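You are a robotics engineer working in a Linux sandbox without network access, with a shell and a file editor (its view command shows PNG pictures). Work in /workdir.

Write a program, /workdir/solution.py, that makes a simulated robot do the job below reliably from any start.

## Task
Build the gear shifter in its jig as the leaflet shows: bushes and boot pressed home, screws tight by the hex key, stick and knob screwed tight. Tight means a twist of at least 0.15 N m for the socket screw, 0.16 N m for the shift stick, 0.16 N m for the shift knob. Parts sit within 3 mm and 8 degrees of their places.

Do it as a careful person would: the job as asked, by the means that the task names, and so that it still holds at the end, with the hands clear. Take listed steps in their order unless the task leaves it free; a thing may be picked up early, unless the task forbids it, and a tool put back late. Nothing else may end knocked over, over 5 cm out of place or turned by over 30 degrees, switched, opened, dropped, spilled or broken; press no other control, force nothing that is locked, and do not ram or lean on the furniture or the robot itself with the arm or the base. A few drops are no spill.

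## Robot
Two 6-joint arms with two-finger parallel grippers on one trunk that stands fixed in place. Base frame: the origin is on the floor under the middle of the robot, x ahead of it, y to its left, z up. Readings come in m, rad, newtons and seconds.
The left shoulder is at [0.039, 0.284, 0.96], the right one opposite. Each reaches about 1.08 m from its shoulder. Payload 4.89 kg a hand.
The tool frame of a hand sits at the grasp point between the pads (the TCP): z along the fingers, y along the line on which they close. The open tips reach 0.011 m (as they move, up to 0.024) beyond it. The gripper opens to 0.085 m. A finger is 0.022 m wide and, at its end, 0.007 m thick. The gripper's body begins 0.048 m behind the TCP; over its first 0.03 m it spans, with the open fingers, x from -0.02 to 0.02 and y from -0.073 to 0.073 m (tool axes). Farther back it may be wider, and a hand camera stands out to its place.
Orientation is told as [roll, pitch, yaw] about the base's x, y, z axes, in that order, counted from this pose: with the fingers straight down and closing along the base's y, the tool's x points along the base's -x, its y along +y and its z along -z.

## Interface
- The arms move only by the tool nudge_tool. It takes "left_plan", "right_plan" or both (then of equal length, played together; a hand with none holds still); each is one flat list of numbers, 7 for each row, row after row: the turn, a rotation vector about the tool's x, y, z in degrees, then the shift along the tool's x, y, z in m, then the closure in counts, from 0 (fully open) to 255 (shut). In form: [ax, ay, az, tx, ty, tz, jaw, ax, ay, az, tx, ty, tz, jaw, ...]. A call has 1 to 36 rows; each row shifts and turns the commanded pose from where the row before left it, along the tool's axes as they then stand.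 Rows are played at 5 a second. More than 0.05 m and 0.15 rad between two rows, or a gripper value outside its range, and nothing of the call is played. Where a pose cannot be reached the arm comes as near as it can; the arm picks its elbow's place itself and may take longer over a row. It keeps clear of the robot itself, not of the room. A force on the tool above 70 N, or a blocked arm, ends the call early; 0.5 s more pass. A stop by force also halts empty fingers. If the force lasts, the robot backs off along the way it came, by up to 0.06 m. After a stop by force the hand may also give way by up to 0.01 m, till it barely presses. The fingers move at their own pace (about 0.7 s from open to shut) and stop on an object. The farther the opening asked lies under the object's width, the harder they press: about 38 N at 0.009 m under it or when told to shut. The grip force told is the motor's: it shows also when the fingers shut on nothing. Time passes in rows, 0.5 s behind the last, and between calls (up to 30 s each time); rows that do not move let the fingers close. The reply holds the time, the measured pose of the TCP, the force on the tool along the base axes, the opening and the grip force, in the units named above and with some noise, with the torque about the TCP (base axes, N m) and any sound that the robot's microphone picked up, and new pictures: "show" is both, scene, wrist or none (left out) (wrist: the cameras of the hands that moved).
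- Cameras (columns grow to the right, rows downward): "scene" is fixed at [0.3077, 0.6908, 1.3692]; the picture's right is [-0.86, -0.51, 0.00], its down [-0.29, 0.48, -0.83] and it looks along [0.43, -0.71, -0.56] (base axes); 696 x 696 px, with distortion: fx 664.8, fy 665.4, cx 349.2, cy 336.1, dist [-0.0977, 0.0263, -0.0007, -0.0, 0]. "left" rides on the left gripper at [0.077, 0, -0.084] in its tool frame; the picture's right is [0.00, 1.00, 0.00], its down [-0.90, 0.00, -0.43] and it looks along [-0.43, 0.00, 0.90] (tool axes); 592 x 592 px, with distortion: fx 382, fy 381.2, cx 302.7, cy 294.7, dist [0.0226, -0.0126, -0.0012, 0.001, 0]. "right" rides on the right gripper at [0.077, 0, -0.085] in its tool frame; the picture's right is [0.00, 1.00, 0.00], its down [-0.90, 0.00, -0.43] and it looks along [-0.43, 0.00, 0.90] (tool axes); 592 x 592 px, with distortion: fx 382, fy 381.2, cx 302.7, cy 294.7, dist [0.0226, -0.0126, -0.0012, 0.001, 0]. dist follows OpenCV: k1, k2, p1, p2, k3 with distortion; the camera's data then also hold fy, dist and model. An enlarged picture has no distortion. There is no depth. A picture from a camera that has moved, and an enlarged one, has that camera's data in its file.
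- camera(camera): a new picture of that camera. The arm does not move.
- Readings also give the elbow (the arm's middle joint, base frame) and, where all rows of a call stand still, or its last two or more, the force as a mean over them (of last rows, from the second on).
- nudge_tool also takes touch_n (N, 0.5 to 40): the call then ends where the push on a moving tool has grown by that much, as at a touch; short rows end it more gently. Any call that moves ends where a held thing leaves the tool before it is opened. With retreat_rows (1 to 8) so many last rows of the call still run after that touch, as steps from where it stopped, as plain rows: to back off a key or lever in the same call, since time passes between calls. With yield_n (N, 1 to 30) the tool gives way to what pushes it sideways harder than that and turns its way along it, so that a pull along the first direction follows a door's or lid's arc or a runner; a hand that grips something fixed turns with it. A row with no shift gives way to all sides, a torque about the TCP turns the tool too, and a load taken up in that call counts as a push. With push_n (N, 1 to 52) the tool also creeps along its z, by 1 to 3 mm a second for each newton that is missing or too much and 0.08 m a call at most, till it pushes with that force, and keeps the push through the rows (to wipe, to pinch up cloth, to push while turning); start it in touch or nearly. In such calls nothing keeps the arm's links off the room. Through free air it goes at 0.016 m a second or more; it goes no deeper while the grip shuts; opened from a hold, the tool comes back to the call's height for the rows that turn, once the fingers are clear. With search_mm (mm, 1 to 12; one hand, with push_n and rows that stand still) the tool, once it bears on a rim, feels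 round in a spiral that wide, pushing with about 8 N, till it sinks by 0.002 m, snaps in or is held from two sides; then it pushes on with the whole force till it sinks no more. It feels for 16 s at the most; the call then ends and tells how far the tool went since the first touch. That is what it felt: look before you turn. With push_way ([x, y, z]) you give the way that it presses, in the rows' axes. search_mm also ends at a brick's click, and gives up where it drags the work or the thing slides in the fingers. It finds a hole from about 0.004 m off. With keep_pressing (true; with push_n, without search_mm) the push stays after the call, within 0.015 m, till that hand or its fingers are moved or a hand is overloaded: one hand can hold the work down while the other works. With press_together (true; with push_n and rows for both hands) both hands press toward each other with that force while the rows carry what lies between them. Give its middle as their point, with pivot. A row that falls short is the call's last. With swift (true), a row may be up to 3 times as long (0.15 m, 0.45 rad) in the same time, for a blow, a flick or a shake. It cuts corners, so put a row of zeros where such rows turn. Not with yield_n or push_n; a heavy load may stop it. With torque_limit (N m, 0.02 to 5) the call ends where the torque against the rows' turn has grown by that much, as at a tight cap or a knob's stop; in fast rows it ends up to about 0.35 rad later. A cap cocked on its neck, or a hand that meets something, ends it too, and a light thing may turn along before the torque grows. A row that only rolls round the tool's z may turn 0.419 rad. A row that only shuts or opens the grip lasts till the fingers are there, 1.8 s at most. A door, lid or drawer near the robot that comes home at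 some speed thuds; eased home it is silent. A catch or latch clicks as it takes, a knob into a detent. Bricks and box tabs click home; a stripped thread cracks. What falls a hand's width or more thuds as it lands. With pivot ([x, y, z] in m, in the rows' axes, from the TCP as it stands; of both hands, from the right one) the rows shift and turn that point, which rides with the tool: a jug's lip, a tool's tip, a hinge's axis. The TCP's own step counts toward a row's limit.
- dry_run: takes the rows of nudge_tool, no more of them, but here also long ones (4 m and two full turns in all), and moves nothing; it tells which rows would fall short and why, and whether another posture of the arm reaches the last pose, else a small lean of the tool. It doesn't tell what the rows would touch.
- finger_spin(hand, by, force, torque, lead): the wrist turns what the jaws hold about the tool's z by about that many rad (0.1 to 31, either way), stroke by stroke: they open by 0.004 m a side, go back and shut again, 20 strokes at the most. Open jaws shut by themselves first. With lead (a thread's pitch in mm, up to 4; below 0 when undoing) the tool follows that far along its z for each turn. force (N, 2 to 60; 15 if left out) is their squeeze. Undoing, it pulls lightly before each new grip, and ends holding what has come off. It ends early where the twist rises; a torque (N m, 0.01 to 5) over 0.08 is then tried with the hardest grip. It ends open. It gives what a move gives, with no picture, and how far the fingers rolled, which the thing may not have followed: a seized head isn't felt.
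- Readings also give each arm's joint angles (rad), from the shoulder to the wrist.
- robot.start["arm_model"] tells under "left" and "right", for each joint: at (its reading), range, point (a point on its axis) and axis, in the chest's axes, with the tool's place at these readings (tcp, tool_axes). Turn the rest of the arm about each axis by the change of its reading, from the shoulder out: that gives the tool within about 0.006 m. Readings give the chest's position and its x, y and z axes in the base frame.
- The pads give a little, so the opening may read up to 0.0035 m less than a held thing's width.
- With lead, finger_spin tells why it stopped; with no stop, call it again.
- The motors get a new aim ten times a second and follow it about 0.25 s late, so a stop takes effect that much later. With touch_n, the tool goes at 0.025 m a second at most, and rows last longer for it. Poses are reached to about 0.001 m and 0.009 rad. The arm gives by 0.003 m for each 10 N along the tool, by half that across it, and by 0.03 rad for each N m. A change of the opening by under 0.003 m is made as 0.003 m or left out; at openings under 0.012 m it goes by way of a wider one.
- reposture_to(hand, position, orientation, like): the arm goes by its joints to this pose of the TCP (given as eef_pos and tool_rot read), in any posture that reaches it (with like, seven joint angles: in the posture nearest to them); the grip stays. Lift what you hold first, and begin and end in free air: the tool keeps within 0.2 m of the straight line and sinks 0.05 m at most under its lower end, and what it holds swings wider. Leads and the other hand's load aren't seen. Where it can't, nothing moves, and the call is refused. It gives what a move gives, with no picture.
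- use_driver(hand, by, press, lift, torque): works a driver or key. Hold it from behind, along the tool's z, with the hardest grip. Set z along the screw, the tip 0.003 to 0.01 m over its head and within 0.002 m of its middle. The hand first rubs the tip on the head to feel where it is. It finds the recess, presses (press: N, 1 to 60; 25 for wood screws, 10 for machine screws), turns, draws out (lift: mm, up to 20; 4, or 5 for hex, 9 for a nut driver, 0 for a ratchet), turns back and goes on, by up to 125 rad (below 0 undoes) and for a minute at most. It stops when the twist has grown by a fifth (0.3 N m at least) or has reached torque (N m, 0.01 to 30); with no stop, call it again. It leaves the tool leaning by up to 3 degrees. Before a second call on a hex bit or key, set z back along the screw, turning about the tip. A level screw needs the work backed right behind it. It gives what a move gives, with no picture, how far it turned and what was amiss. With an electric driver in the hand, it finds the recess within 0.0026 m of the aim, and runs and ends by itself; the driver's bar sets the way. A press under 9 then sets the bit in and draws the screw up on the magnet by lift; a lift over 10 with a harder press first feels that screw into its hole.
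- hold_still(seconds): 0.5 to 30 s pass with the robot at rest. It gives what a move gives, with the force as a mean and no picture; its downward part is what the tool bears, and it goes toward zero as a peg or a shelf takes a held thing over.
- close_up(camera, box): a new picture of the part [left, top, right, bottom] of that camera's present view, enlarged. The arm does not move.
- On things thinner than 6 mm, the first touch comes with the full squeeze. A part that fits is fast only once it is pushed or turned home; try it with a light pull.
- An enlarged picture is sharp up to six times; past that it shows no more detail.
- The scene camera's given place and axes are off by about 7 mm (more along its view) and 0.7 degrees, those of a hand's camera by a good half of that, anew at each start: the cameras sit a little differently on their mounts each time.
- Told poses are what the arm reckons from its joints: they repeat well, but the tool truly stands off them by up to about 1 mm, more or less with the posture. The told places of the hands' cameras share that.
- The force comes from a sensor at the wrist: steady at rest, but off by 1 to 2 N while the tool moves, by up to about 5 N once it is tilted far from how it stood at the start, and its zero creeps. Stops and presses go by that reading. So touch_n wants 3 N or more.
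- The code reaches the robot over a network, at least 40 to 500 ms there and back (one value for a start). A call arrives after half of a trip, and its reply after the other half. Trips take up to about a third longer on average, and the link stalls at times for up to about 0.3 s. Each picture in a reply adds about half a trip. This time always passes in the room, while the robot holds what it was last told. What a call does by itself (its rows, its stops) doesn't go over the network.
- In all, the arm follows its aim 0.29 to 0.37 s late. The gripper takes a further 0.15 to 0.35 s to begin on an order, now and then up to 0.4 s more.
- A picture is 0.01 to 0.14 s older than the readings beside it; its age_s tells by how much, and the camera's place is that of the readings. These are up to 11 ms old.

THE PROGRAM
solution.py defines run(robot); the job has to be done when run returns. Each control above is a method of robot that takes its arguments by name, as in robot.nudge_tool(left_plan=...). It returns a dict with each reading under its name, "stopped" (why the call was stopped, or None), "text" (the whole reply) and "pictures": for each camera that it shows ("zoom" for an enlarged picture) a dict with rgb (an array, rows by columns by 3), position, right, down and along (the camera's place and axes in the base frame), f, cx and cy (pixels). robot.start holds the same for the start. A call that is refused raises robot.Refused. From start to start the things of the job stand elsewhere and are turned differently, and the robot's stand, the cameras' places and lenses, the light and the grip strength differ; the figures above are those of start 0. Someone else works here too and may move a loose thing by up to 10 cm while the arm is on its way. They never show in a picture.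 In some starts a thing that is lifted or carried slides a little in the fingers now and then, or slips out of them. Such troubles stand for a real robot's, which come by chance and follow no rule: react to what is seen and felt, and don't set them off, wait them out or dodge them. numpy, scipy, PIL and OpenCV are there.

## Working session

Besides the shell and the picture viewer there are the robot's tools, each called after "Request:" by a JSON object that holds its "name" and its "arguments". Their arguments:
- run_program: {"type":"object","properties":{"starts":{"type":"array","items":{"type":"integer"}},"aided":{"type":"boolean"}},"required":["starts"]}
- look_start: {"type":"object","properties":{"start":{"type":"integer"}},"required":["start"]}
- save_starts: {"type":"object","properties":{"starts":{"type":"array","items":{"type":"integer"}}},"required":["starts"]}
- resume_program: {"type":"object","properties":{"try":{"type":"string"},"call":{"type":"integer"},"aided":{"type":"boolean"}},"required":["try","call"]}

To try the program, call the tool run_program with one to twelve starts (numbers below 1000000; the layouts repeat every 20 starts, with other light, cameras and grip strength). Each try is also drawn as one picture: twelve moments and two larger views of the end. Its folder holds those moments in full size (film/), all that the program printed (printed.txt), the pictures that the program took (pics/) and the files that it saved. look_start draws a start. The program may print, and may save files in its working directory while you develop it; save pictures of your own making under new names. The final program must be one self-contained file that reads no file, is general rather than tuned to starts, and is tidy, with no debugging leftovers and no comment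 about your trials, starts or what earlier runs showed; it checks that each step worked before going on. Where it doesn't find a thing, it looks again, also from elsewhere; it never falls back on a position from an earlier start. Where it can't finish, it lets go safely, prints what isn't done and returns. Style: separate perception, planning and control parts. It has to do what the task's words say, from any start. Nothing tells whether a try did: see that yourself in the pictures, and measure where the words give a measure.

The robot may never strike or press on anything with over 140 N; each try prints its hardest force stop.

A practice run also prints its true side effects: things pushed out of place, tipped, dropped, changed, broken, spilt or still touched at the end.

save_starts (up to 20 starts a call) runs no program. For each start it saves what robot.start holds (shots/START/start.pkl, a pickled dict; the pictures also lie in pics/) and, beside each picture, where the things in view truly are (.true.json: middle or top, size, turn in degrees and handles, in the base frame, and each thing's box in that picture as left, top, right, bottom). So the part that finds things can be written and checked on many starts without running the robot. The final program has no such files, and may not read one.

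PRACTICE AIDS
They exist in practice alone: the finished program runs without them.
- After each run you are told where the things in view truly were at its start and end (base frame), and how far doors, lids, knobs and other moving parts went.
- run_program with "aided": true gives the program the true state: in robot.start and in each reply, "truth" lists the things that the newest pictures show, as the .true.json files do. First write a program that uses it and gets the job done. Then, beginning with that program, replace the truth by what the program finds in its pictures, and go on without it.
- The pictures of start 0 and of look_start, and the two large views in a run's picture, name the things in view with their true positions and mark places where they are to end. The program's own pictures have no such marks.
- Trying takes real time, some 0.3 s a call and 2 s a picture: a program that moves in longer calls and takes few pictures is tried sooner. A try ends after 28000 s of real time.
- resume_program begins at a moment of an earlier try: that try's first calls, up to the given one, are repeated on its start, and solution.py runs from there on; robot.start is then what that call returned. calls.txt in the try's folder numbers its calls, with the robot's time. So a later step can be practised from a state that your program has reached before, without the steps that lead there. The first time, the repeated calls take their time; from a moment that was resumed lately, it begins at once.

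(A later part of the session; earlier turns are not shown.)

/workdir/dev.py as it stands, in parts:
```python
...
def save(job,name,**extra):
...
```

```bash
cd /workdir && cmp core.py solution.py && wc -l solution.py && python -c "import ast;ast.parse(open('solution.py').read())" && ls runs | tail -5
```

```text
2826 solution.py
024_start72
024_start73
024_start74
024_start75
024_start78
```

Request:
{"name": "run_program", "arguments": {"starts": [80,85,87,88,89,91,96,97,99,94,95]}}

```text
start 80: the program ran to its end; ended at 2096 s after 821 calls; force stops 0; side effects: none; picture: runs/025_start80/film.png
truly, at the start (base frame, m): dowel pin middle [0.803, -0.149, 0.767], turned -121.0 degrees; dowel pin middle [0.784, -0.179, 0.767], turned -121.0 degrees; white pivot cup middle [0.655, 0.277, 0.748], turned 120.0 degrees; blue pivot cap middle [0.939, 0.098, 0.747], turned -174.0 degrees; ball lever middle [0.944, -0.183, 0.79], turned 89.0 degrees; brass thrust ring middle [0.68, -0.25, 0.785], turned -121.0 degrees; red collar middle [0.825, 0.266, 0.756], turned 24.0 degrees; retainer plate middle [0.682, 0.116, 0.747], turned 123.0 degrees; yellow mount bush middle [0.753, -0.13, 0.773], turned -121.0 degrees; yellow mount bush middle [0.727, -0.173, 0.773], turned -121.0 degrees; socket screw middle [0.755, -0.219, 0.77], turned -121.0 degrees; socket screw middle [0.736, -0.249, 0.77], turned -121.0 degrees; socket screw middle [0.718, -0.279, 0.77], turned -121.0 degrees; socket screw middle [0.7, -0.309, 0.77], turned -121.0 degrees; dust boot middle [0.751, 0.366, 0.752], turned -142.0 degrees; shift stick middle [0.816, -0.234, 0.816], turned -121.0 degrees
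truly, at the end (base frame, m): dowel pin middle [0.83, 0.092, 0.795], turned -113.0 degrees; dowel pin middle [0.83, 0.028, 0.795], turned -102.0 degrees; white pivot cup middle [0.83, 0.06, 0.784], turned 74.0 degrees; blue pivot cap middle [0.83, 0.061, 0.799], turned 156.0 degrees; red collar middle [0.83, 0.06, 0.798], turned -90.0 degrees; retainer plate middle [0.83, 0.061, 0.821], turned 89.0 degrees; yellow mount bush middle [0.831, 0.126, 0.76], turned -132.0 degrees; yellow mount bush middle [0.829, -0.006, 0.76], turned -41.0 degrees; socket screw middle [0.813, 0.092, 0.803], turned 120.0 degrees; socket screw middle [0.847, 0.028, 0.803], turned -78.0 degrees; socket screw middle [0.847, 0.092, 0.803], turned -112.0 degrees; socket screw middle [0.813, 0.028, 0.803], turned -106.0 degrees; dust boot middle [0.83, 0.061, 0.834], turned 127.0 degrees; shift stick middle [0.83, 0.06, 0.892], turned -104.0 degrees; shift knob middle [0.83, 0.06, 0.943], turned 4.0 degrees; orange hex key middle [0.755, -0.335, 0.815], turned -122.0 degrees
The bush snapped home.
The bush snapped home.
fitting the cup: the cup could not be gripped
A screw is tight at 0.36 N m.
A screw is tight at 0.40 N m.
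A screw is tight at 0.39 N m.
A screw is tight at 0.32 N m.
The boot snapped home.
The stick is tight at 0.27 N m.
The knob is tight at 0.59 N m.
The shifter is built.

start 85: the program ran to its end; ended at 2376 s after 859 calls; force stops 0; side effects: none; picture: runs/025_start85/film.png
truly, at the start (base frame, m): dowel pin middle [0.723, -0.14, 0.767], turned -76.0 degrees; dowel pin middle [0.732, -0.174, 0.767], turned -76.0 degrees; white pivot cup middle [0.704, 0.119, 0.748], turned -114.0 degrees; blue pivot cap middle [0.803, 0.399, 0.747], turned 24.0 degrees; ball lever middle [0.923, -0.147, 0.79], turned 59.0 degrees; brass thrust ring middle [0.71, -0.298, 0.785], turned -76.0 degrees; red collar middle [0.668, 0.015, 0.756], turned -173.0 degrees; retainer plate middle [0.917, 0.334, 0.747], turned -60.0 degrees; yellow mount bush middle [0.676, -0.162, 0.773], turned -76.0 degrees; yellow mount bush middle [0.688, -0.211, 0.773], turned -76.0 degrees; socket screw middle [0.741, -0.223, 0.77], turned -76.0 degrees; socket screw middle [0.749, -0.257, 0.77], turned -76.0 degrees; socket screw middle [0.758, -0.291, 0.77], turned -76.0 degrees; socket screw middle [0.767, -0.325, 0.77], turned -76.0 degrees; dust boot middle [0.663, 0.282, 0.752], turned -88.0 degrees; shift stick middle [0.794, -0.189, 0.816], turned -76.0 degrees
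truly, at the end (base frame, m): dowel pin middle [0.83, 0.028, 0.795], turned -58.0 degrees; ball lever middle [0.83, 0.06, 0.811], turned 85.0 degrees; red collar middle [0.83, 0.06, 0.798], turned 90.0 degrees; retainer plate middle [0.829, 0.06, 0.821], turned 90.0 degrees; yellow mount bush middle [0.831, 0.126, 0.76], turned -131.0 degrees; yellow mount bush middle [0.829, -0.006, 0.76], turned -131.0 degrees; socket screw middle [0.813, 0.092, 0.803], turned -101.0 degrees; socket screw middle [0.847, 0.028, 0.803], turned 28.0 degrees; socket screw middle [0.847, 0.092, 0.803], turned -25.0 degrees; socket screw middle [0.813, 0.028, 0.803], turned -57.0 degrees; dust boot middle [0.829, 0.06, 0.834], turned -158.0 degrees; shift stick middle [0.83, 0.06, 0.892], turned -54.0 degrees; shift knob middle [0.83, 0.06, 0.943], turned 3.0 degrees
The bush snapped home.
The bush snapped home.
fitting the screw: the screw slipped out of the fingers
A screw is tight at 0.32 N m.
A screw is tight at 0.32 N m.
A screw is tight at 0.41 N m.
A screw is tight at 0.32 N m.
The boot snapped home.
The stick is tight at 0.26 N m.
The knob is tight at 0.50 N m.
The shifter is built.

start 87: the program ran to its end; ended at 2057 s after 794 calls; force stops 0; side effects: none; picture: runs/025_start87/film.png
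truly, at the start (base frame, m): dowel pin middle [0.819, -0.112, 0.767], turned -105.0 degrees; dowel pin middle [0.81, -0.146, 0.767], turned -105.0 degrees; white pivot cup middle [0.772, 0.35, 0.748], turned -65.0 degrees; blue pivot cap middle [0.844, 0.4, 0.747], turned 58.0 degrees; ball lever middle [0.823, -0.405, 0.79], turned 11.0 degrees; brass thrust ring middle [0.729, -0.243, 0.785], turned -105.0 degrees; red collar middle [0.725, 0.229, 0.756], turned 75.0 degrees; retainer plate middle [0.904, 0.279, 0.747], turned 28.0 degrees; yellow mount bush middle [0.766, -0.108, 0.773], turned -105.0 degrees; yellow mount bush middle [0.753, -0.157, 0.773], turned -105.0 degrees; socket screw middle [0.793, -0.193, 0.77], turned -105.0 degrees; socket screw middle [0.784, -0.227, 0.77], turned -105.0 degrees; socket screw middle [0.774, -0.261, 0.77], turned -105.0 degrees; socket screw middle [0.765, -0.295, 0.77], turned -105.0 degrees; dust boot middle [0.927, 0.173, 0.752], turned -94.0 degrees; shift stick middle [0.856, -0.19, 0.816], turned -105.0 degrees
truly, at the end (base frame, m): dowel pin middle [0.83, 0.028, 0.795], turned -124.0 degrees; white pivot cup middle [0.83, 0.06, 0.784], turned -147.0 degrees; blue pivot cap middle [0.83, 0.06, 0.799], turned 3.0 degrees; red collar middle [0.83, 0.06, 0.798], turned -91.0 degrees; retainer plate middle [0.831, 0.06, 0.821], turned -90.0 degrees; yellow mount bush middle [0.829, -0.006, 0.76], turned -49.0 degrees; yellow mount bush middle [0.831, 0.126, 0.76], turned -162.0 degrees; socket screw middle [0.847, 0.028, 0.803], turned -129.0 degrees; socket screw middle [0.813, 0.092, 0.803], turned -172.0 degrees; socket screw middle [0.813, 0.028, 0.803], turned 20.0 degrees; dust boot middle [0.831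, 0.06, 0.834], turned -162.0 degrees; shift stick middle [0.83, 0.06, 0.892], turned -83.0 degrees; shift knob middle [0.831, 0.06, 0.943], turned 1.0 degrees
The bush snapped home.
The bush snapped home.
A screw is tight at 0.34 N m.
A screw is tight at 0.34 N m.
A screw is tight at 0.39 N m.
A screw is tight at 0.37 N m.
The boot snapped home.
The stick is tight at 0.25 N m.
The knob is tight at 0.57 N m.
The shifter is built.

start 88: the program ran to its end; ended at 1926 s after 789 calls; force stops 0; side effects: none; picture: runs/025_start88/film.png
truly, at the start (base frame, m): dowel pin middle [0.851, -0.223, 0.767], turned -75.0 degrees; dowel pin middle [0.86, -0.256, 0.767], turned -75.0 degrees; white pivot cup middle [0.942, 0.113, 0.748], turned -150.0 degrees; blue pivot cap middle [0.852, 0.264, 0.747], turned -142.0 degrees; ball lever middle [0.693, -0.187, 0.79], turned -167.0 degrees; brass thrust ring middle [0.84, -0.381, 0.785], turned -75.0 degrees; red collar middle [0.819, 0.41, 0.756], turned -150.0 degrees; retainer plate middle [0.774, 0.14, 0.747], turned -77.0 degrees; yellow mount bush middle [0.803, -0.246, 0.773], turned -75.0 degrees; yellow mount bush middle [0.816, -0.294, 0.773], turned -75.0 degrees; socket screw middle [0.869, -0.306, 0.77], turned -75.0 degrees; socket screw middle [0.878, -0.34, 0.77], turned -75.0 degrees; socket screw middle [0.887, -0.373, 0.77], turned -75.0 degrees; socket screw middle [0.896, -0.407, 0.77], turned -75.0 degrees; dust boot middle [0.742, 0.23, 0.752], turned -2.0 degrees; shift stick middle [0.922, -0.271, 0.816], turned -75.0 degrees
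truly, at the end (base frame, m): dowel pin middle [0.83, -0.072, 0.795], turned -12.0 degrees; white pivot cup middle [0.83, -0.04, 0.784], turned 146.0 degrees; blue pivot cap middle [0.83, -0.04, 0.799], turned 146.0 degrees; red collar middle [0.831, -0.04, 0.798], turned 89.0 degrees; retainer plate middle [0.831, -0.039, 0.821], turned -90.0 degrees; yellow mount bush middle [0.829, -0.106, 0.76], turned 48.0 degrees; yellow mount bush middle [0.831, 0.026, 0.76], turned 19.0 degrees; socket screw middle [0.847, -0.072, 0.803], turned -131.0 degrees; socket screw middle [0.813, -0.007, 0.803], turned -94.0 degrees; socket screw middle [0.813, -0.071, 0.803], turned -24.0 degrees; socket screw middle [0.847, -0.008, 0.803], turned -61.0 degrees; dust boot middle [0.831, -0.039, 0.834], turned -74.0 degrees; shift stick middle [0.83, -0.039, 0.892], turned -64.0 degrees; shift knob middle [0.831, -0.039, 0.943], turned 5.0 degrees
The bush snapped home.
The bush snapped home.
fitting the cup: the cup could not be gripped
A screw is tight at 0.31 N m.
A screw is tight at 0.37 N m.
A screw is tight at 0.40 N m.
A screw is tight at 0.34 N m.
The boot snapped home.
The stick is tight at 0.26 N m.
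The knob is tight at 0.72 N m.
The shifter is built.

start 89: the program ran to its end; ended at 1942 s after 783 calls; force stops 0; side effects: none; picture: runs/025_start89/film.png
truly, at the start (base frame, m): dowel pin middle [0.84, -0.26, 0.767], turned -68.0 degrees; dowel pin middle [0.853, -0.293, 0.767], turned -68.0 degrees; white pivot cup middle [0.706, -0.063, 0.748], turned 60.0 degrees; blue pivot cap middle [0.869, 0.126, 0.747], turned 0.0 degrees; ball lever middle [0.934, 0.04, 0.79], turned 154.0 degrees; brass thrust ring middle [0.848, -0.419, 0.785], turned -68.0 degrees; red collar middle [0.77, 0.137, 0.756], turned 74.0 degrees; retainer plate middle [0.704, 0.25, 0.747], turned -79.0 degrees; yellow mount bush middle [0.796, -0.289, 0.773], turned -68.0 degrees; yellow mount bush middle [0.814, -0.335, 0.773], turned -68.0 degrees; socket screw middle [0.868, -0.341, 0.77], turned -68.0 degrees; socket screw middle [0.881, -0.373, 0.77], turned -68.0 degrees; socket screw middle [0.894, -0.406, 0.77], turned -68.0 degrees; socket screw middle [0.907, -0.438, 0.77], turned -68.0 degrees; dust boot middle [0.707, 0.033, 0.752], turned -47.0 degrees; shift stick middle [0.916, -0.3, 0.816], turned -68.0 degrees
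truly, at the end (base frame, m): dowel pin middle [0.829, -0.072, 0.795], turned -12.0 degrees; blue pivot cap middle [0.83, -0.04, 0.799], turned -57.0 degrees; ball lever middle [0.83, -0.04, 0.811], turned 86.0 degrees; red collar middle [0.829, -0.041, 0.798], turned 89.0 degrees; retainer plate middle [0.829, -0.041, 0.821], turned -91.0 degrees; yellow mount bush middle [0.831, 0.026, 0.76], turned 40.0 degrees; yellow mount bush middle [0.829, -0.106, 0.76], turned 30.0 degrees; socket screw middle [0.813, -0.008, 0.803], turned -89.0 degrees; socket screw middle [0.847, -0.073, 0.803], turned -120.0 degrees; socket screw middle [0.847, -0.009, 0.803], turned -22.0 degrees; socket screw middle [0.813, -0.072, 0.803], turned -55.0 degrees; dust boot middle [0.829, -0.041, 0.834], turned -6.0 degrees; shift stick middle [0.829, -0.041, 0.892], turned -55.0 degrees; shift knob middle [0.829, -0.041, 0.943], turned -10.0 degrees
The bush snapped home.
The bush snapped home.
A screw is tight at 0.38 N m.
A screw is tight at 0.61 N m.
A screw is tight at 0.38 N m.
A screw is tight at 0.48 N m.
The boot snapped home.
The stick is tight at 0.27 N m.
The knob is tight at 0.91 N m.
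The shifter is built.

start 91: the program ran to its end; ended at 2052 s after 816 calls; force stops 0; side effects: none; picture: runs/025_start91/film.png
truly, at the start (base frame, m): dowel pin middle [0.821, -0.145, 0.767], turned -102.0 degrees; dowel pin middle [0.814, -0.179, 0.767], turned -102.0 degrees; white pivot cup middle [0.931, 0.152, 0.748], turned -76.0 degrees; blue pivot cap middle [0.922, 0.228, 0.747], turned 97.0 degrees; ball lever middle [0.716, -0.166, 0.79], turned -146.0 degrees; brass thrust ring middle [0.739, -0.281, 0.785], turned -102.0 degrees; red collar middle [0.686, 0.138, 0.756], turned 146.0 degrees; retainer plate middle [0.948, 0.334, 0.747], turned -133.0 degrees; yellow mount bush middle [0.768, -0.144, 0.773], turned -102.0 degrees; yellow mount bush middle [0.758, -0.193, 0.773], turned -102.0 degrees; socket screw middle [0.8, -0.227, 0.77], turned -102.0 degrees; socket screw middle [0.792, -0.261, 0.77], turned -102.0 degrees; socket screw middle [0.785, -0.296, 0.77], turned -102.0 degrees; socket screw middle [0.778, -0.33, 0.77], turned -102.0 degrees; dust boot middle [0.689, 0.397, 0.752], turned -179.0 degrees; shift stick middle [0.862, -0.22, 0.816], turned -102.0 degrees
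truly, at the end (base frame, m): dowel pin middle [0.83, 0.028, 0.795], turned -125.0 degrees; dowel pin middle [0.831, 0.092, 0.795], turned -80.0 degrees; ball lever middle [0.83, 0.06, 0.811], turned -94.0 degrees; red collar middle [0.831, 0.06, 0.798], turned 89.0 degrees; retainer plate middle [0.831, 0.06, 0.821], turned 89.0 degrees; yellow mount bush middle [0.829, -0.006, 0.76], turned -50.0 degrees; yellow mount bush middle [0.831, 0.126, 0.76], turned -151.0 degrees; socket screw middle [0.847, 0.028, 0.803], turned -125.0 degrees; socket screw middle [0.813, 0.092, 0.803], turned -175.0 degrees; socket screw middle [0.813, 0.028, 0.803], turned -40.0 degrees; socket screw middle [0.847, 0.092, 0.803], turned -90.0 degrees; dust boot middle [0.831, 0.06, 0.834], turned 88.0 degrees; shift stick middle [0.831, 0.06, 0.892], turned -84.0 degrees; shift knob middle [0.831, 0.061, 0.943], turned 2.0 degrees
The bush snapped home.
The bush snapped home.
A screw is tight at 0.37 N m.
A screw is tight at 0.35 N m.
A screw is tight at 0.40 N m.
A screw is tight at 0.42 N m.
fitting the boot: the boot is not where it was
The boot snapped home.
fitting the stick: there is no free way for the arm
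The stick is tight at 0.25 N m.
The knob is tight at 0.56 N m.
The shifter is built.

start 96: the program ran to its end; ended at 1978 s after 828 calls; force stops 0; side effects: none; picture: runs/025_start96/film.png
truly, at the start (base frame, m): dowel pin middle [0.829, -0.246, 0.767], turned -84.0 degrees; dowel pin middle [0.832, -0.281, 0.767], turned -84.0 degrees; white pivot cup middle [0.889, 0.153, 0.748], turned 62.0 degrees; blue pivot cap middle [0.779, 0.092, 0.747], turned -19.0 degrees; ball lever middle [0.975, -0.059, 0.79], turned -28.0 degrees; brass thrust ring middle [0.791, -0.401, 0.785], turned -84.0 degrees; red collar middle [0.721, -0.012, 0.756], turned -19.0 degrees; retainer plate middle [0.836, 0.376, 0.747], turned 90.0 degrees; yellow mount bush middle [0.778, -0.261, 0.773], turned -84.0 degrees; yellow mount bush middle [0.783, -0.311, 0.773], turned -84.0 degrees; socket screw middle [0.833, -0.331, 0.77], turned -84.0 degrees; socket screw middle [0.836, -0.366, 0.77], turned -84.0 degrees; socket screw middle [0.84, -0.401, 0.77], turned -84.0 degrees; socket screw middle [0.843, -0.436, 0.77], turned -84.0 degrees; dust boot middle [0.734, 0.437, 0.752], turned -31.0 degrees; shift stick middle [0.891, -0.306, 0.816], turned -84.0 degrees
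truly, at the end (base frame, m): dowel pin middle [0.88, -0.072, 0.795], turned -12.0 degrees; white pivot cup middle [0.88, -0.04, 0.784], turned 44.0 degrees; blue pivot cap middle [0.88, -0.04, 0.799], turned 29.0 degrees; ball lever middle [0.88, -0.039, 0.811], turned -94.0 degrees; red collar middle [0.881, -0.04, 0.798], turned 89.0 degrees; retainer plate middle [0.881, -0.04, 0.821], turned -91.0 degrees; yellow mount bush middle [0.879, -0.106, 0.76], turned 39.0 degrees; socket screw middle [0.897, -0.072, 0.803], turned -12.0 degrees; socket screw middle [0.863, -0.007, 0.803], turned -76.0 degrees; socket screw middle [0.863, -0.071, 0.803], turned -26.0 degrees; socket screw middle [0.897, -0.008, 0.803], turned -37.0 degrees; dust boot middle [0.881, -0.04, 0.834], turned -115.0 degrees; shift stick middle [0.881, -0.039, 0.892], turned -63.0 degrees; shift knob middle [0.881, -0.038, 0.943], turned 9.0 degrees
The bush snapped home.
The bush snapped home.
A screw is tight at 0.35 N m.
A screw is tight at 0.39 N m.
A screw is tight at 0.38 N m.
A screw is tight at 0.34 N m.
The boot snapped home.
The stick is tight at 0.27 N m.
The knob is tight at 0.58 N m.
The shifter is built.

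start 97: the program ran to its end; ended at 2007 s after 813 calls; force stops 0; side effects: none; picture: runs/025_start97/film.png
truly, at the start (base frame, m): dowel pin middle [0.841, -0.144, 0.767], turned -95.0 degrees; dowel pin middle [0.838, -0.178, 0.767], turned -95.0 degrees; white pivot cup middle [0.732, 0.114, 0.748], turned -6.0 degrees; blue pivot cap middle [0.716, 0.017, 0.747], turned -16.0 degrees; ball lever middle [0.686, -0.342, 0.79], turned -52.0 degrees; brass thrust ring middle [0.776, -0.289, 0.785], turned -95.0 degrees; red collar middle [0.945, -0.04, 0.756], turned 27.0 degrees; retainer plate middle [0.857, 0.283, 0.747], turned -126.0 degrees; yellow mount bush middle [0.788, -0.149, 0.773], turned -95.0 degrees; yellow mount bush middle [0.784, -0.199, 0.773], turned -95.0 degrees; socket screw middle [0.83, -0.228, 0.77], turned -95.0 degrees; socket screw middle [0.827, -0.263, 0.77], turned -95.0 degrees; socket screw middle [0.824, -0.298, 0.77], turned -95.0 degrees; socket screw middle [0.821, -0.333, 0.77], turned -95.0 degrees; dust boot middle [0.663, 0.215, 0.752], turned -16.0 degrees; shift stick middle [0.891, -0.213, 0.816], turned -95.0 degrees
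truly, at the end (base frame, m): dowel pin middle [0.83, 0.043, 0.795], turned -107.0 degrees; dowel pin middle [0.83, -0.021, 0.795], turned -80.0 degrees; white pivot cup middle [0.83, 0.01, 0.784], turned -57.0 degrees; blue pivot cap middle [0.83, 0.011, 0.799], turned -67.0 degrees; red collar middle [0.83, 0.01, 0.798], turned 89.0 degrees; retainer plate middle [0.83, 0.011, 0.821], turned 89.0 degrees; yellow mount bush middle [0.831, 0.076, 0.76], turned -131.0 degrees; yellow mount bush middle [0.829, -0.056, 0.76], turned -11.0 degrees; socket screw middle [0.813, 0.042, 0.803], turned 122.0 degrees; socket screw middle [0.847, -0.022, 0.803], turned 38.0 degrees; socket screw middle [0.847, 0.042, 0.803], turned -23.0 degrees; socket screw middle [0.813, -0.022, 0.803], turned -74.0 degrees; dust boot middle [0.83, 0.011, 0.834], turned 34.0 degrees; shift stick middle [0.83, 0.011, 0.892], turned -75.0 degrees; shift knob middle [0.83, 0.012, 0.943], turned 4.0 degrees
The bush snapped home.
The bush snapped home.
A screw is tight at 0.49 N m.
A screw is tight at 0.39 N m.
A screw is tight at 0.39 N m.
A screw is tight at 0.30 N m.
The boot snapped home.
fitting the stick: there is no free way for the arm
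The stick is tight at 0.27 N m.
The knob is tight at 0.54 N m.
The shifter is built.

start 99: the program ran to its end; ended at 2064 s after 817 calls; force stops 0; side effects: none; picture: runs/025_start99/film.png
truly, at the start (base frame, m): dowel pin middle [0.889, -0.155, 0.767], turned -93.0 degrees; dowel pin middle [0.887, -0.19, 0.767], turned -93.0 degrees; white pivot cup middle [0.731, -0.157, 0.748], turned 94.0 degrees; blue pivot cap middle [0.897, 0.319, 0.747], turned 105.0 degrees; ball lever middle [0.75, 0.052, 0.79], turned -121.0 degrees; brass thrust ring middle [0.829, -0.302, 0.785], turned -93.0 degrees; red collar middle [0.787, 0.239, 0.756], turned 106.0 degrees; retainer plate middle [0.642, 0.351, 0.747], turned 85.0 degrees; yellow mount bush middle [0.837, -0.162, 0.773], turned -93.0 degrees; yellow mount bush middle [0.834, -0.212, 0.773], turned -93.0 degrees; socket screw middle [0.88, -0.239, 0.77], turned -93.0 degrees; socket screw middle [0.878, -0.274, 0.77], turned -93.0 degrees; socket screw middle [0.876, -0.309, 0.77], turned -93.0 degrees; socket screw middle [0.874, -0.344, 0.77], turned -93.0 degrees; dust boot middle [0.674, 0.225, 0.752], turned -24.0 degrees; shift stick middle [0.941, -0.223, 0.816], turned -93.0 degrees
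truly, at the end (base frame, m): dowel pin middle [0.83, 0.042, 0.795], turned -109.0 degrees; dowel pin middle [0.83, -0.022, 0.795], turned -79.0 degrees; red collar middle [0.83, 0.01, 0.798], turned 89.0 degrees; retainer plate middle [0.83, 0.011, 0.821], turned -90.0 degrees; yellow mount bush middle [0.831, 0.076, 0.76], turned -50.0 degrees; yellow mount bush middle [0.829, -0.056, 0.76], turned -11.0 degrees; socket screw middle [0.813, 0.042, 0.803], turned 115.0 degrees; socket screw middle [0.847, -0.022, 0.803], turned 30.0 degrees; socket screw middle [0.847, 0.042, 0.803], turned -12.0 degrees; socket screw middle [0.813, -0.022, 0.803], turned -37.0 degrees; dust boot middle [0.83, 0.011, 0.834], turned -119.0 degrees; shift stick middle [0.83, 0.01, 0.892], turned -84.0 degrees; shift knob middle [0.83, 0.01, 0.943], turned -1.0 degrees
The bush snapped home.
The bush snapped home.
A screw is tight at 0.29 N m.
A screw is tight at 0.30 N m.
A screw is tight at 0.36 N m.
A screw is tight at 0.45 N m.
fitting the boot: the boot is not where it was
The boot snapped home.
The stick is tight at 0.31 N m.
The knob is tight at 0.50 N m.
The shifter is built.

start 94: the program ran to its end; ended at 1948 s after 821 calls; force stops 0; side effects: none; picture: runs/025_start94/film.png
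truly, at the start (base frame, m): dowel pin middle [0.75, -0.091, 0.767], turned -98.0 degrees; dowel pin middle [0.745, -0.126, 0.767], turned -98.0 degrees; white pivot cup middle [0.677, 0.394, 0.748], turned 56.0 degrees; blue pivot cap middle [0.732, 0.062, 0.747], turned 88.0 degrees; ball lever middle [0.698, 0.154, 0.79], turned -52.0 degrees; brass thrust ring middle [0.678, -0.233, 0.785], turned -98.0 degrees; red collar middle [0.719, 0.282, 0.756], turned 90.0 degrees; retainer plate middle [0.939, 0.361, 0.747], turned -43.0 degrees; yellow mount bush middle [0.697, -0.094, 0.773], turned -98.0 degrees; yellow mount bush middle [0.69, -0.144, 0.773], turned -98.0 degrees; socket screw middle [0.735, -0.175, 0.77], turned -98.0 degrees; socket screw middle [0.73, -0.21, 0.77], turned -98.0 degrees; socket screw middle [0.725, -0.244, 0.77], turned -98.0 degrees; socket screw middle [0.721, -0.279, 0.77], turned -98.0 degrees; dust boot middle [0.817, 0.352, 0.752], turned -53.0 degrees; shift stick middle [0.797, -0.163, 0.816], turned -98.0 degrees
truly, at the end (base frame, m): dowel pin middle [0.83, 0.078, 0.795], turned -80.0 degrees; white pivot cup middle [0.83, 0.11, 0.784], turned -26.0 degrees; blue pivot cap middle [0.83, 0.11, 0.799], turned 56.0 degrees; ball lever middle [0.83, 0.11, 0.811], turned -95.0 degrees; red collar middle [0.83, 0.11, 0.798], turned 90.0 degrees; retainer plate middle [0.83, 0.11, 0.821], turned -90.0 degrees; yellow mount bush middle [0.831, 0.176, 0.76], turned -132.0 degrees; yellow mount bush middle [0.829, 0.044, 0.76], turned -161.0 degrees; socket screw middle [0.813, 0.142, 0.803], turned -146.0 degrees; socket screw middle [0.847, 0.077, 0.803], turned -116.0 degrees; socket screw middle [0.847, 0.141,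 0.803], turned -142.0 degrees; socket screw middle [0.813, 0.078, 0.803], turned -88.0 degrees; dust boot middle [0.83, 0.11, 0.834], turned -133.0 degrees; shift stick middle [0.83, 0.11, 0.892], turned -74.0 degrees; shift knob middle [0.83, 0.11, 0.943], turned 14.0 degrees
The bush snapped home.
The bush snapped home.
A screw is tight at 0.44 N m.
A screw is tight at 0.48 N m.
A screw is tight at 0.46 N m.
A screw is tight at 0.36 N m.
The boot snapped home.
The stick is tight at 0.26 N m.
The knob is tight at 0.50 N m.
The shifter is built.

start 95: the program ran to its end; ended at 2100 s after 840 calls; force stops 0; side effects: none; picture: runs/025_start95/film.png
truly, at the start (base frame, m): dowel pin middle [0.756, -0.181, 0.767], turned -74.0 degrees; dowel pin middle [0.766, -0.214, 0.767], turned -74.0 degrees; white pivot cup middle [0.863, 0.33, 0.748], turned 37.0 degrees; blue pivot cap middle [0.932, 0.155, 0.747], turned 172.0 degrees; ball lever middle [0.664, 0.007, 0.751], turned 75.0 degrees; brass thrust ring middle [0.748, -0.339, 0.785], turned -74.0 degrees; red collar middle [0.66, -0.058, 0.756], turned -11.0 degrees; retainer plate middle [0.687, 0.111, 0.747], turned -74.0 degrees; yellow mount bush middle [0.709, -0.205, 0.773], turned -74.0 degrees; yellow mount bush middle [0.723, -0.253, 0.773], turned -74.0 degrees; socket screw middle [0.776, -0.264, 0.77], turned -74.0 degrees; socket screw middle [0.786, -0.297, 0.77], turned -74.0 degrees; socket screw middle [0.795, -0.331, 0.77], turned -74.0 degrees; socket screw middle [0.805, -0.364, 0.77], turned -74.0 degrees; dust boot middle [0.834, 0.2, 0.752], turned -8.0 degrees; shift stick middle [0.828, -0.228, 0.816], turned -74.0 degrees
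truly, at the end (base frame, m): dowel pin middle [0.831, 0.042, 0.795], turned -12.0 degrees; dowel pin middle [0.83, -0.022, 0.795], turned -57.0 degrees; red collar middle [0.83, 0.01, 0.798], turned -91.0 degrees; retainer plate middle [0.83, 0.01, 0.821], turned -91.0 degrees; yellow mount bush middle [0.831, 0.076, 0.76], turned -120.0 degrees; yellow mount bush middle [0.829, -0.056, 0.76], turned 11.0 degrees; socket screw middle [0.813, 0.043, 0.803], turned -126.0 degrees; socket screw middle [0.847, -0.022, 0.803], turned 43.0 degrees; socket screw middle [0.847, 0.042, 0.803], turned -14.0 degrees; socket screw middle [0.813, -0.021, 0.803], turned -56.0 degrees; dust boot middle [0.83, 0.01, 0.834], turned -78.0 degrees; shift stick middle [0.83, 0.011, 0.892], turned -55.0 degrees; shift knob middle [0.83, 0.011, 0.943], turned 7.0 degrees
The bush snapped home.
The bush snapped home.
A screw is tight at 0.42 N m.
A screw is tight at 0.27 N m.
A screw is tight at 0.39 N m.
A screw is tight at 0.35 N m.
fitting the boot: the boot could not be gripped
The boot snapped home.
fitting the stick: there is no free way for the arm
The stick is tight at 0.29 N m.
The knob is tight at 0.61 N m.
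The shifter is built.
```

```bash
cd /workdir && ls runs/025_start80 runs/025_start80/film
```

```text
runs/025_start80:
calls.txt
film
film.png
pics
printed.txt
solution.py

runs/025_start80/film:
00_0s.png
01_62s.png
02_128s.png
03_210s.png
04_338s.png
05_525s.png
06_727s.png
07_1003s.png
08_1240s.png
09_1527s.png
10_1790s.png
11_2096s.png
```

View /workdir/runs/025_start80/film.png

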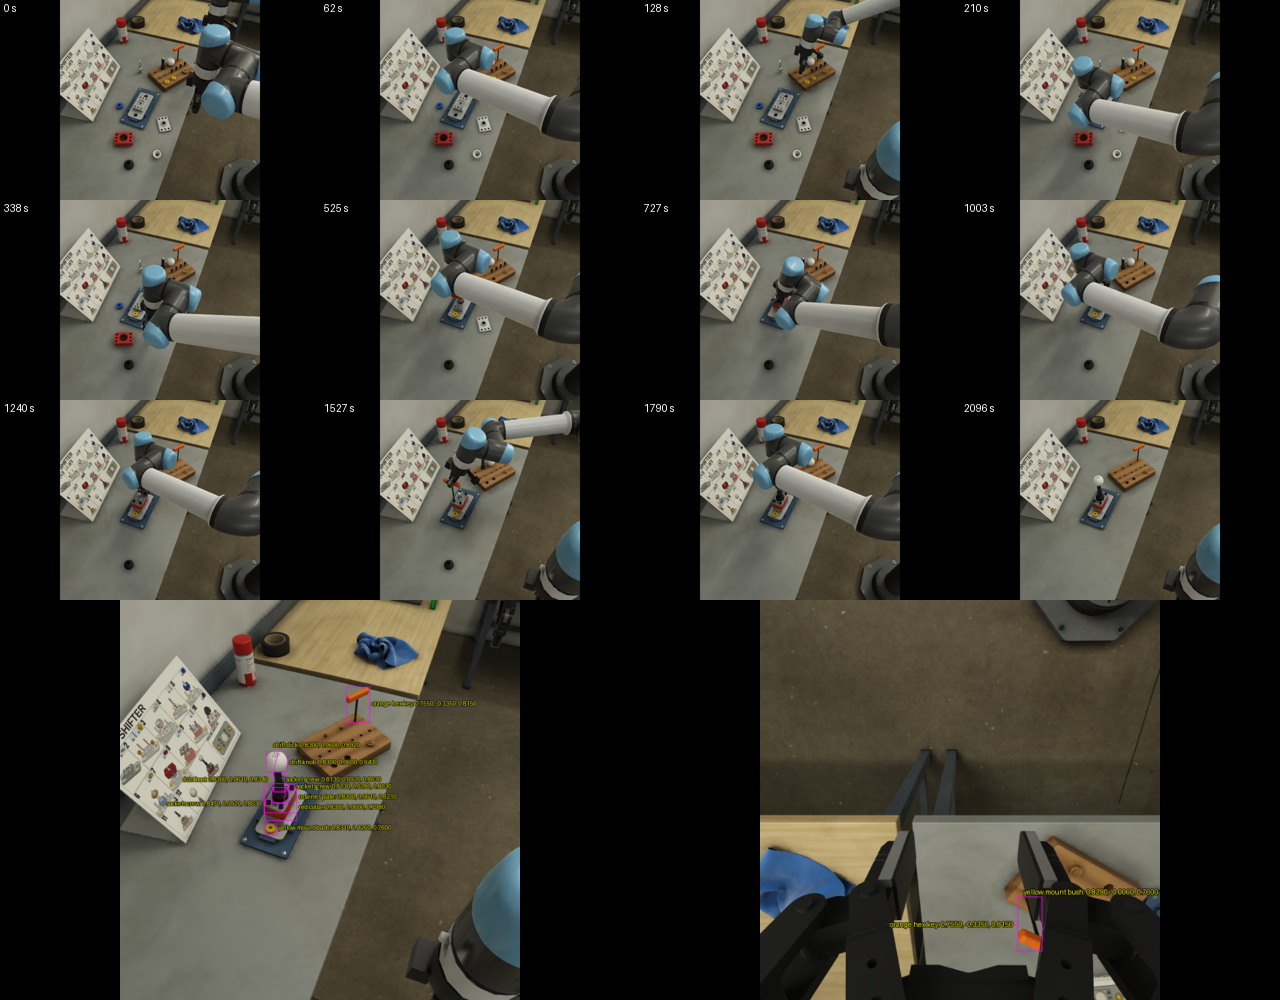

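```bash
cd /workdir && python - <<'E'
import glob
from PIL import Image, ImageDraw
starts=[80,85,87,88,89,91,96,97,99,94,95]
W=400
sheet=Image.new('RGB',(W*4,W*3))
for i,s in enumerate(starts):
    f=sorted(glob.glob(f'runs/025_start{s}/film/*.png'))[-1]
    im=Image.open(f).convert('RGB')
    if i==0: print(im.size)
    w,h=im.size
    im=im.crop((int(w*.15),int(h*.08),int(w*.85),int(h*.78))).resize((W,W),Image.LANCZOS)
    ImageDraw.Draw(im).text((5,5),str(s),fill=(255,255,0))
    sheet.paste(im,((i%4)*W,(i//4)*W))
sheet.save('/tmp/ends.png')
E
grep -n -i "force\|hardest" runs/025_start*/printed.txt | head; tail -5 runs/025_start80/calls.txt
```

```text
(640, 400)
817 2086.1 s nudge_tool
818 2087.7 s nudge_tool
819 2089.2 s nudge_tool
820 2091.6 s nudge_tool
821 2096.3 s nudge_tool
```

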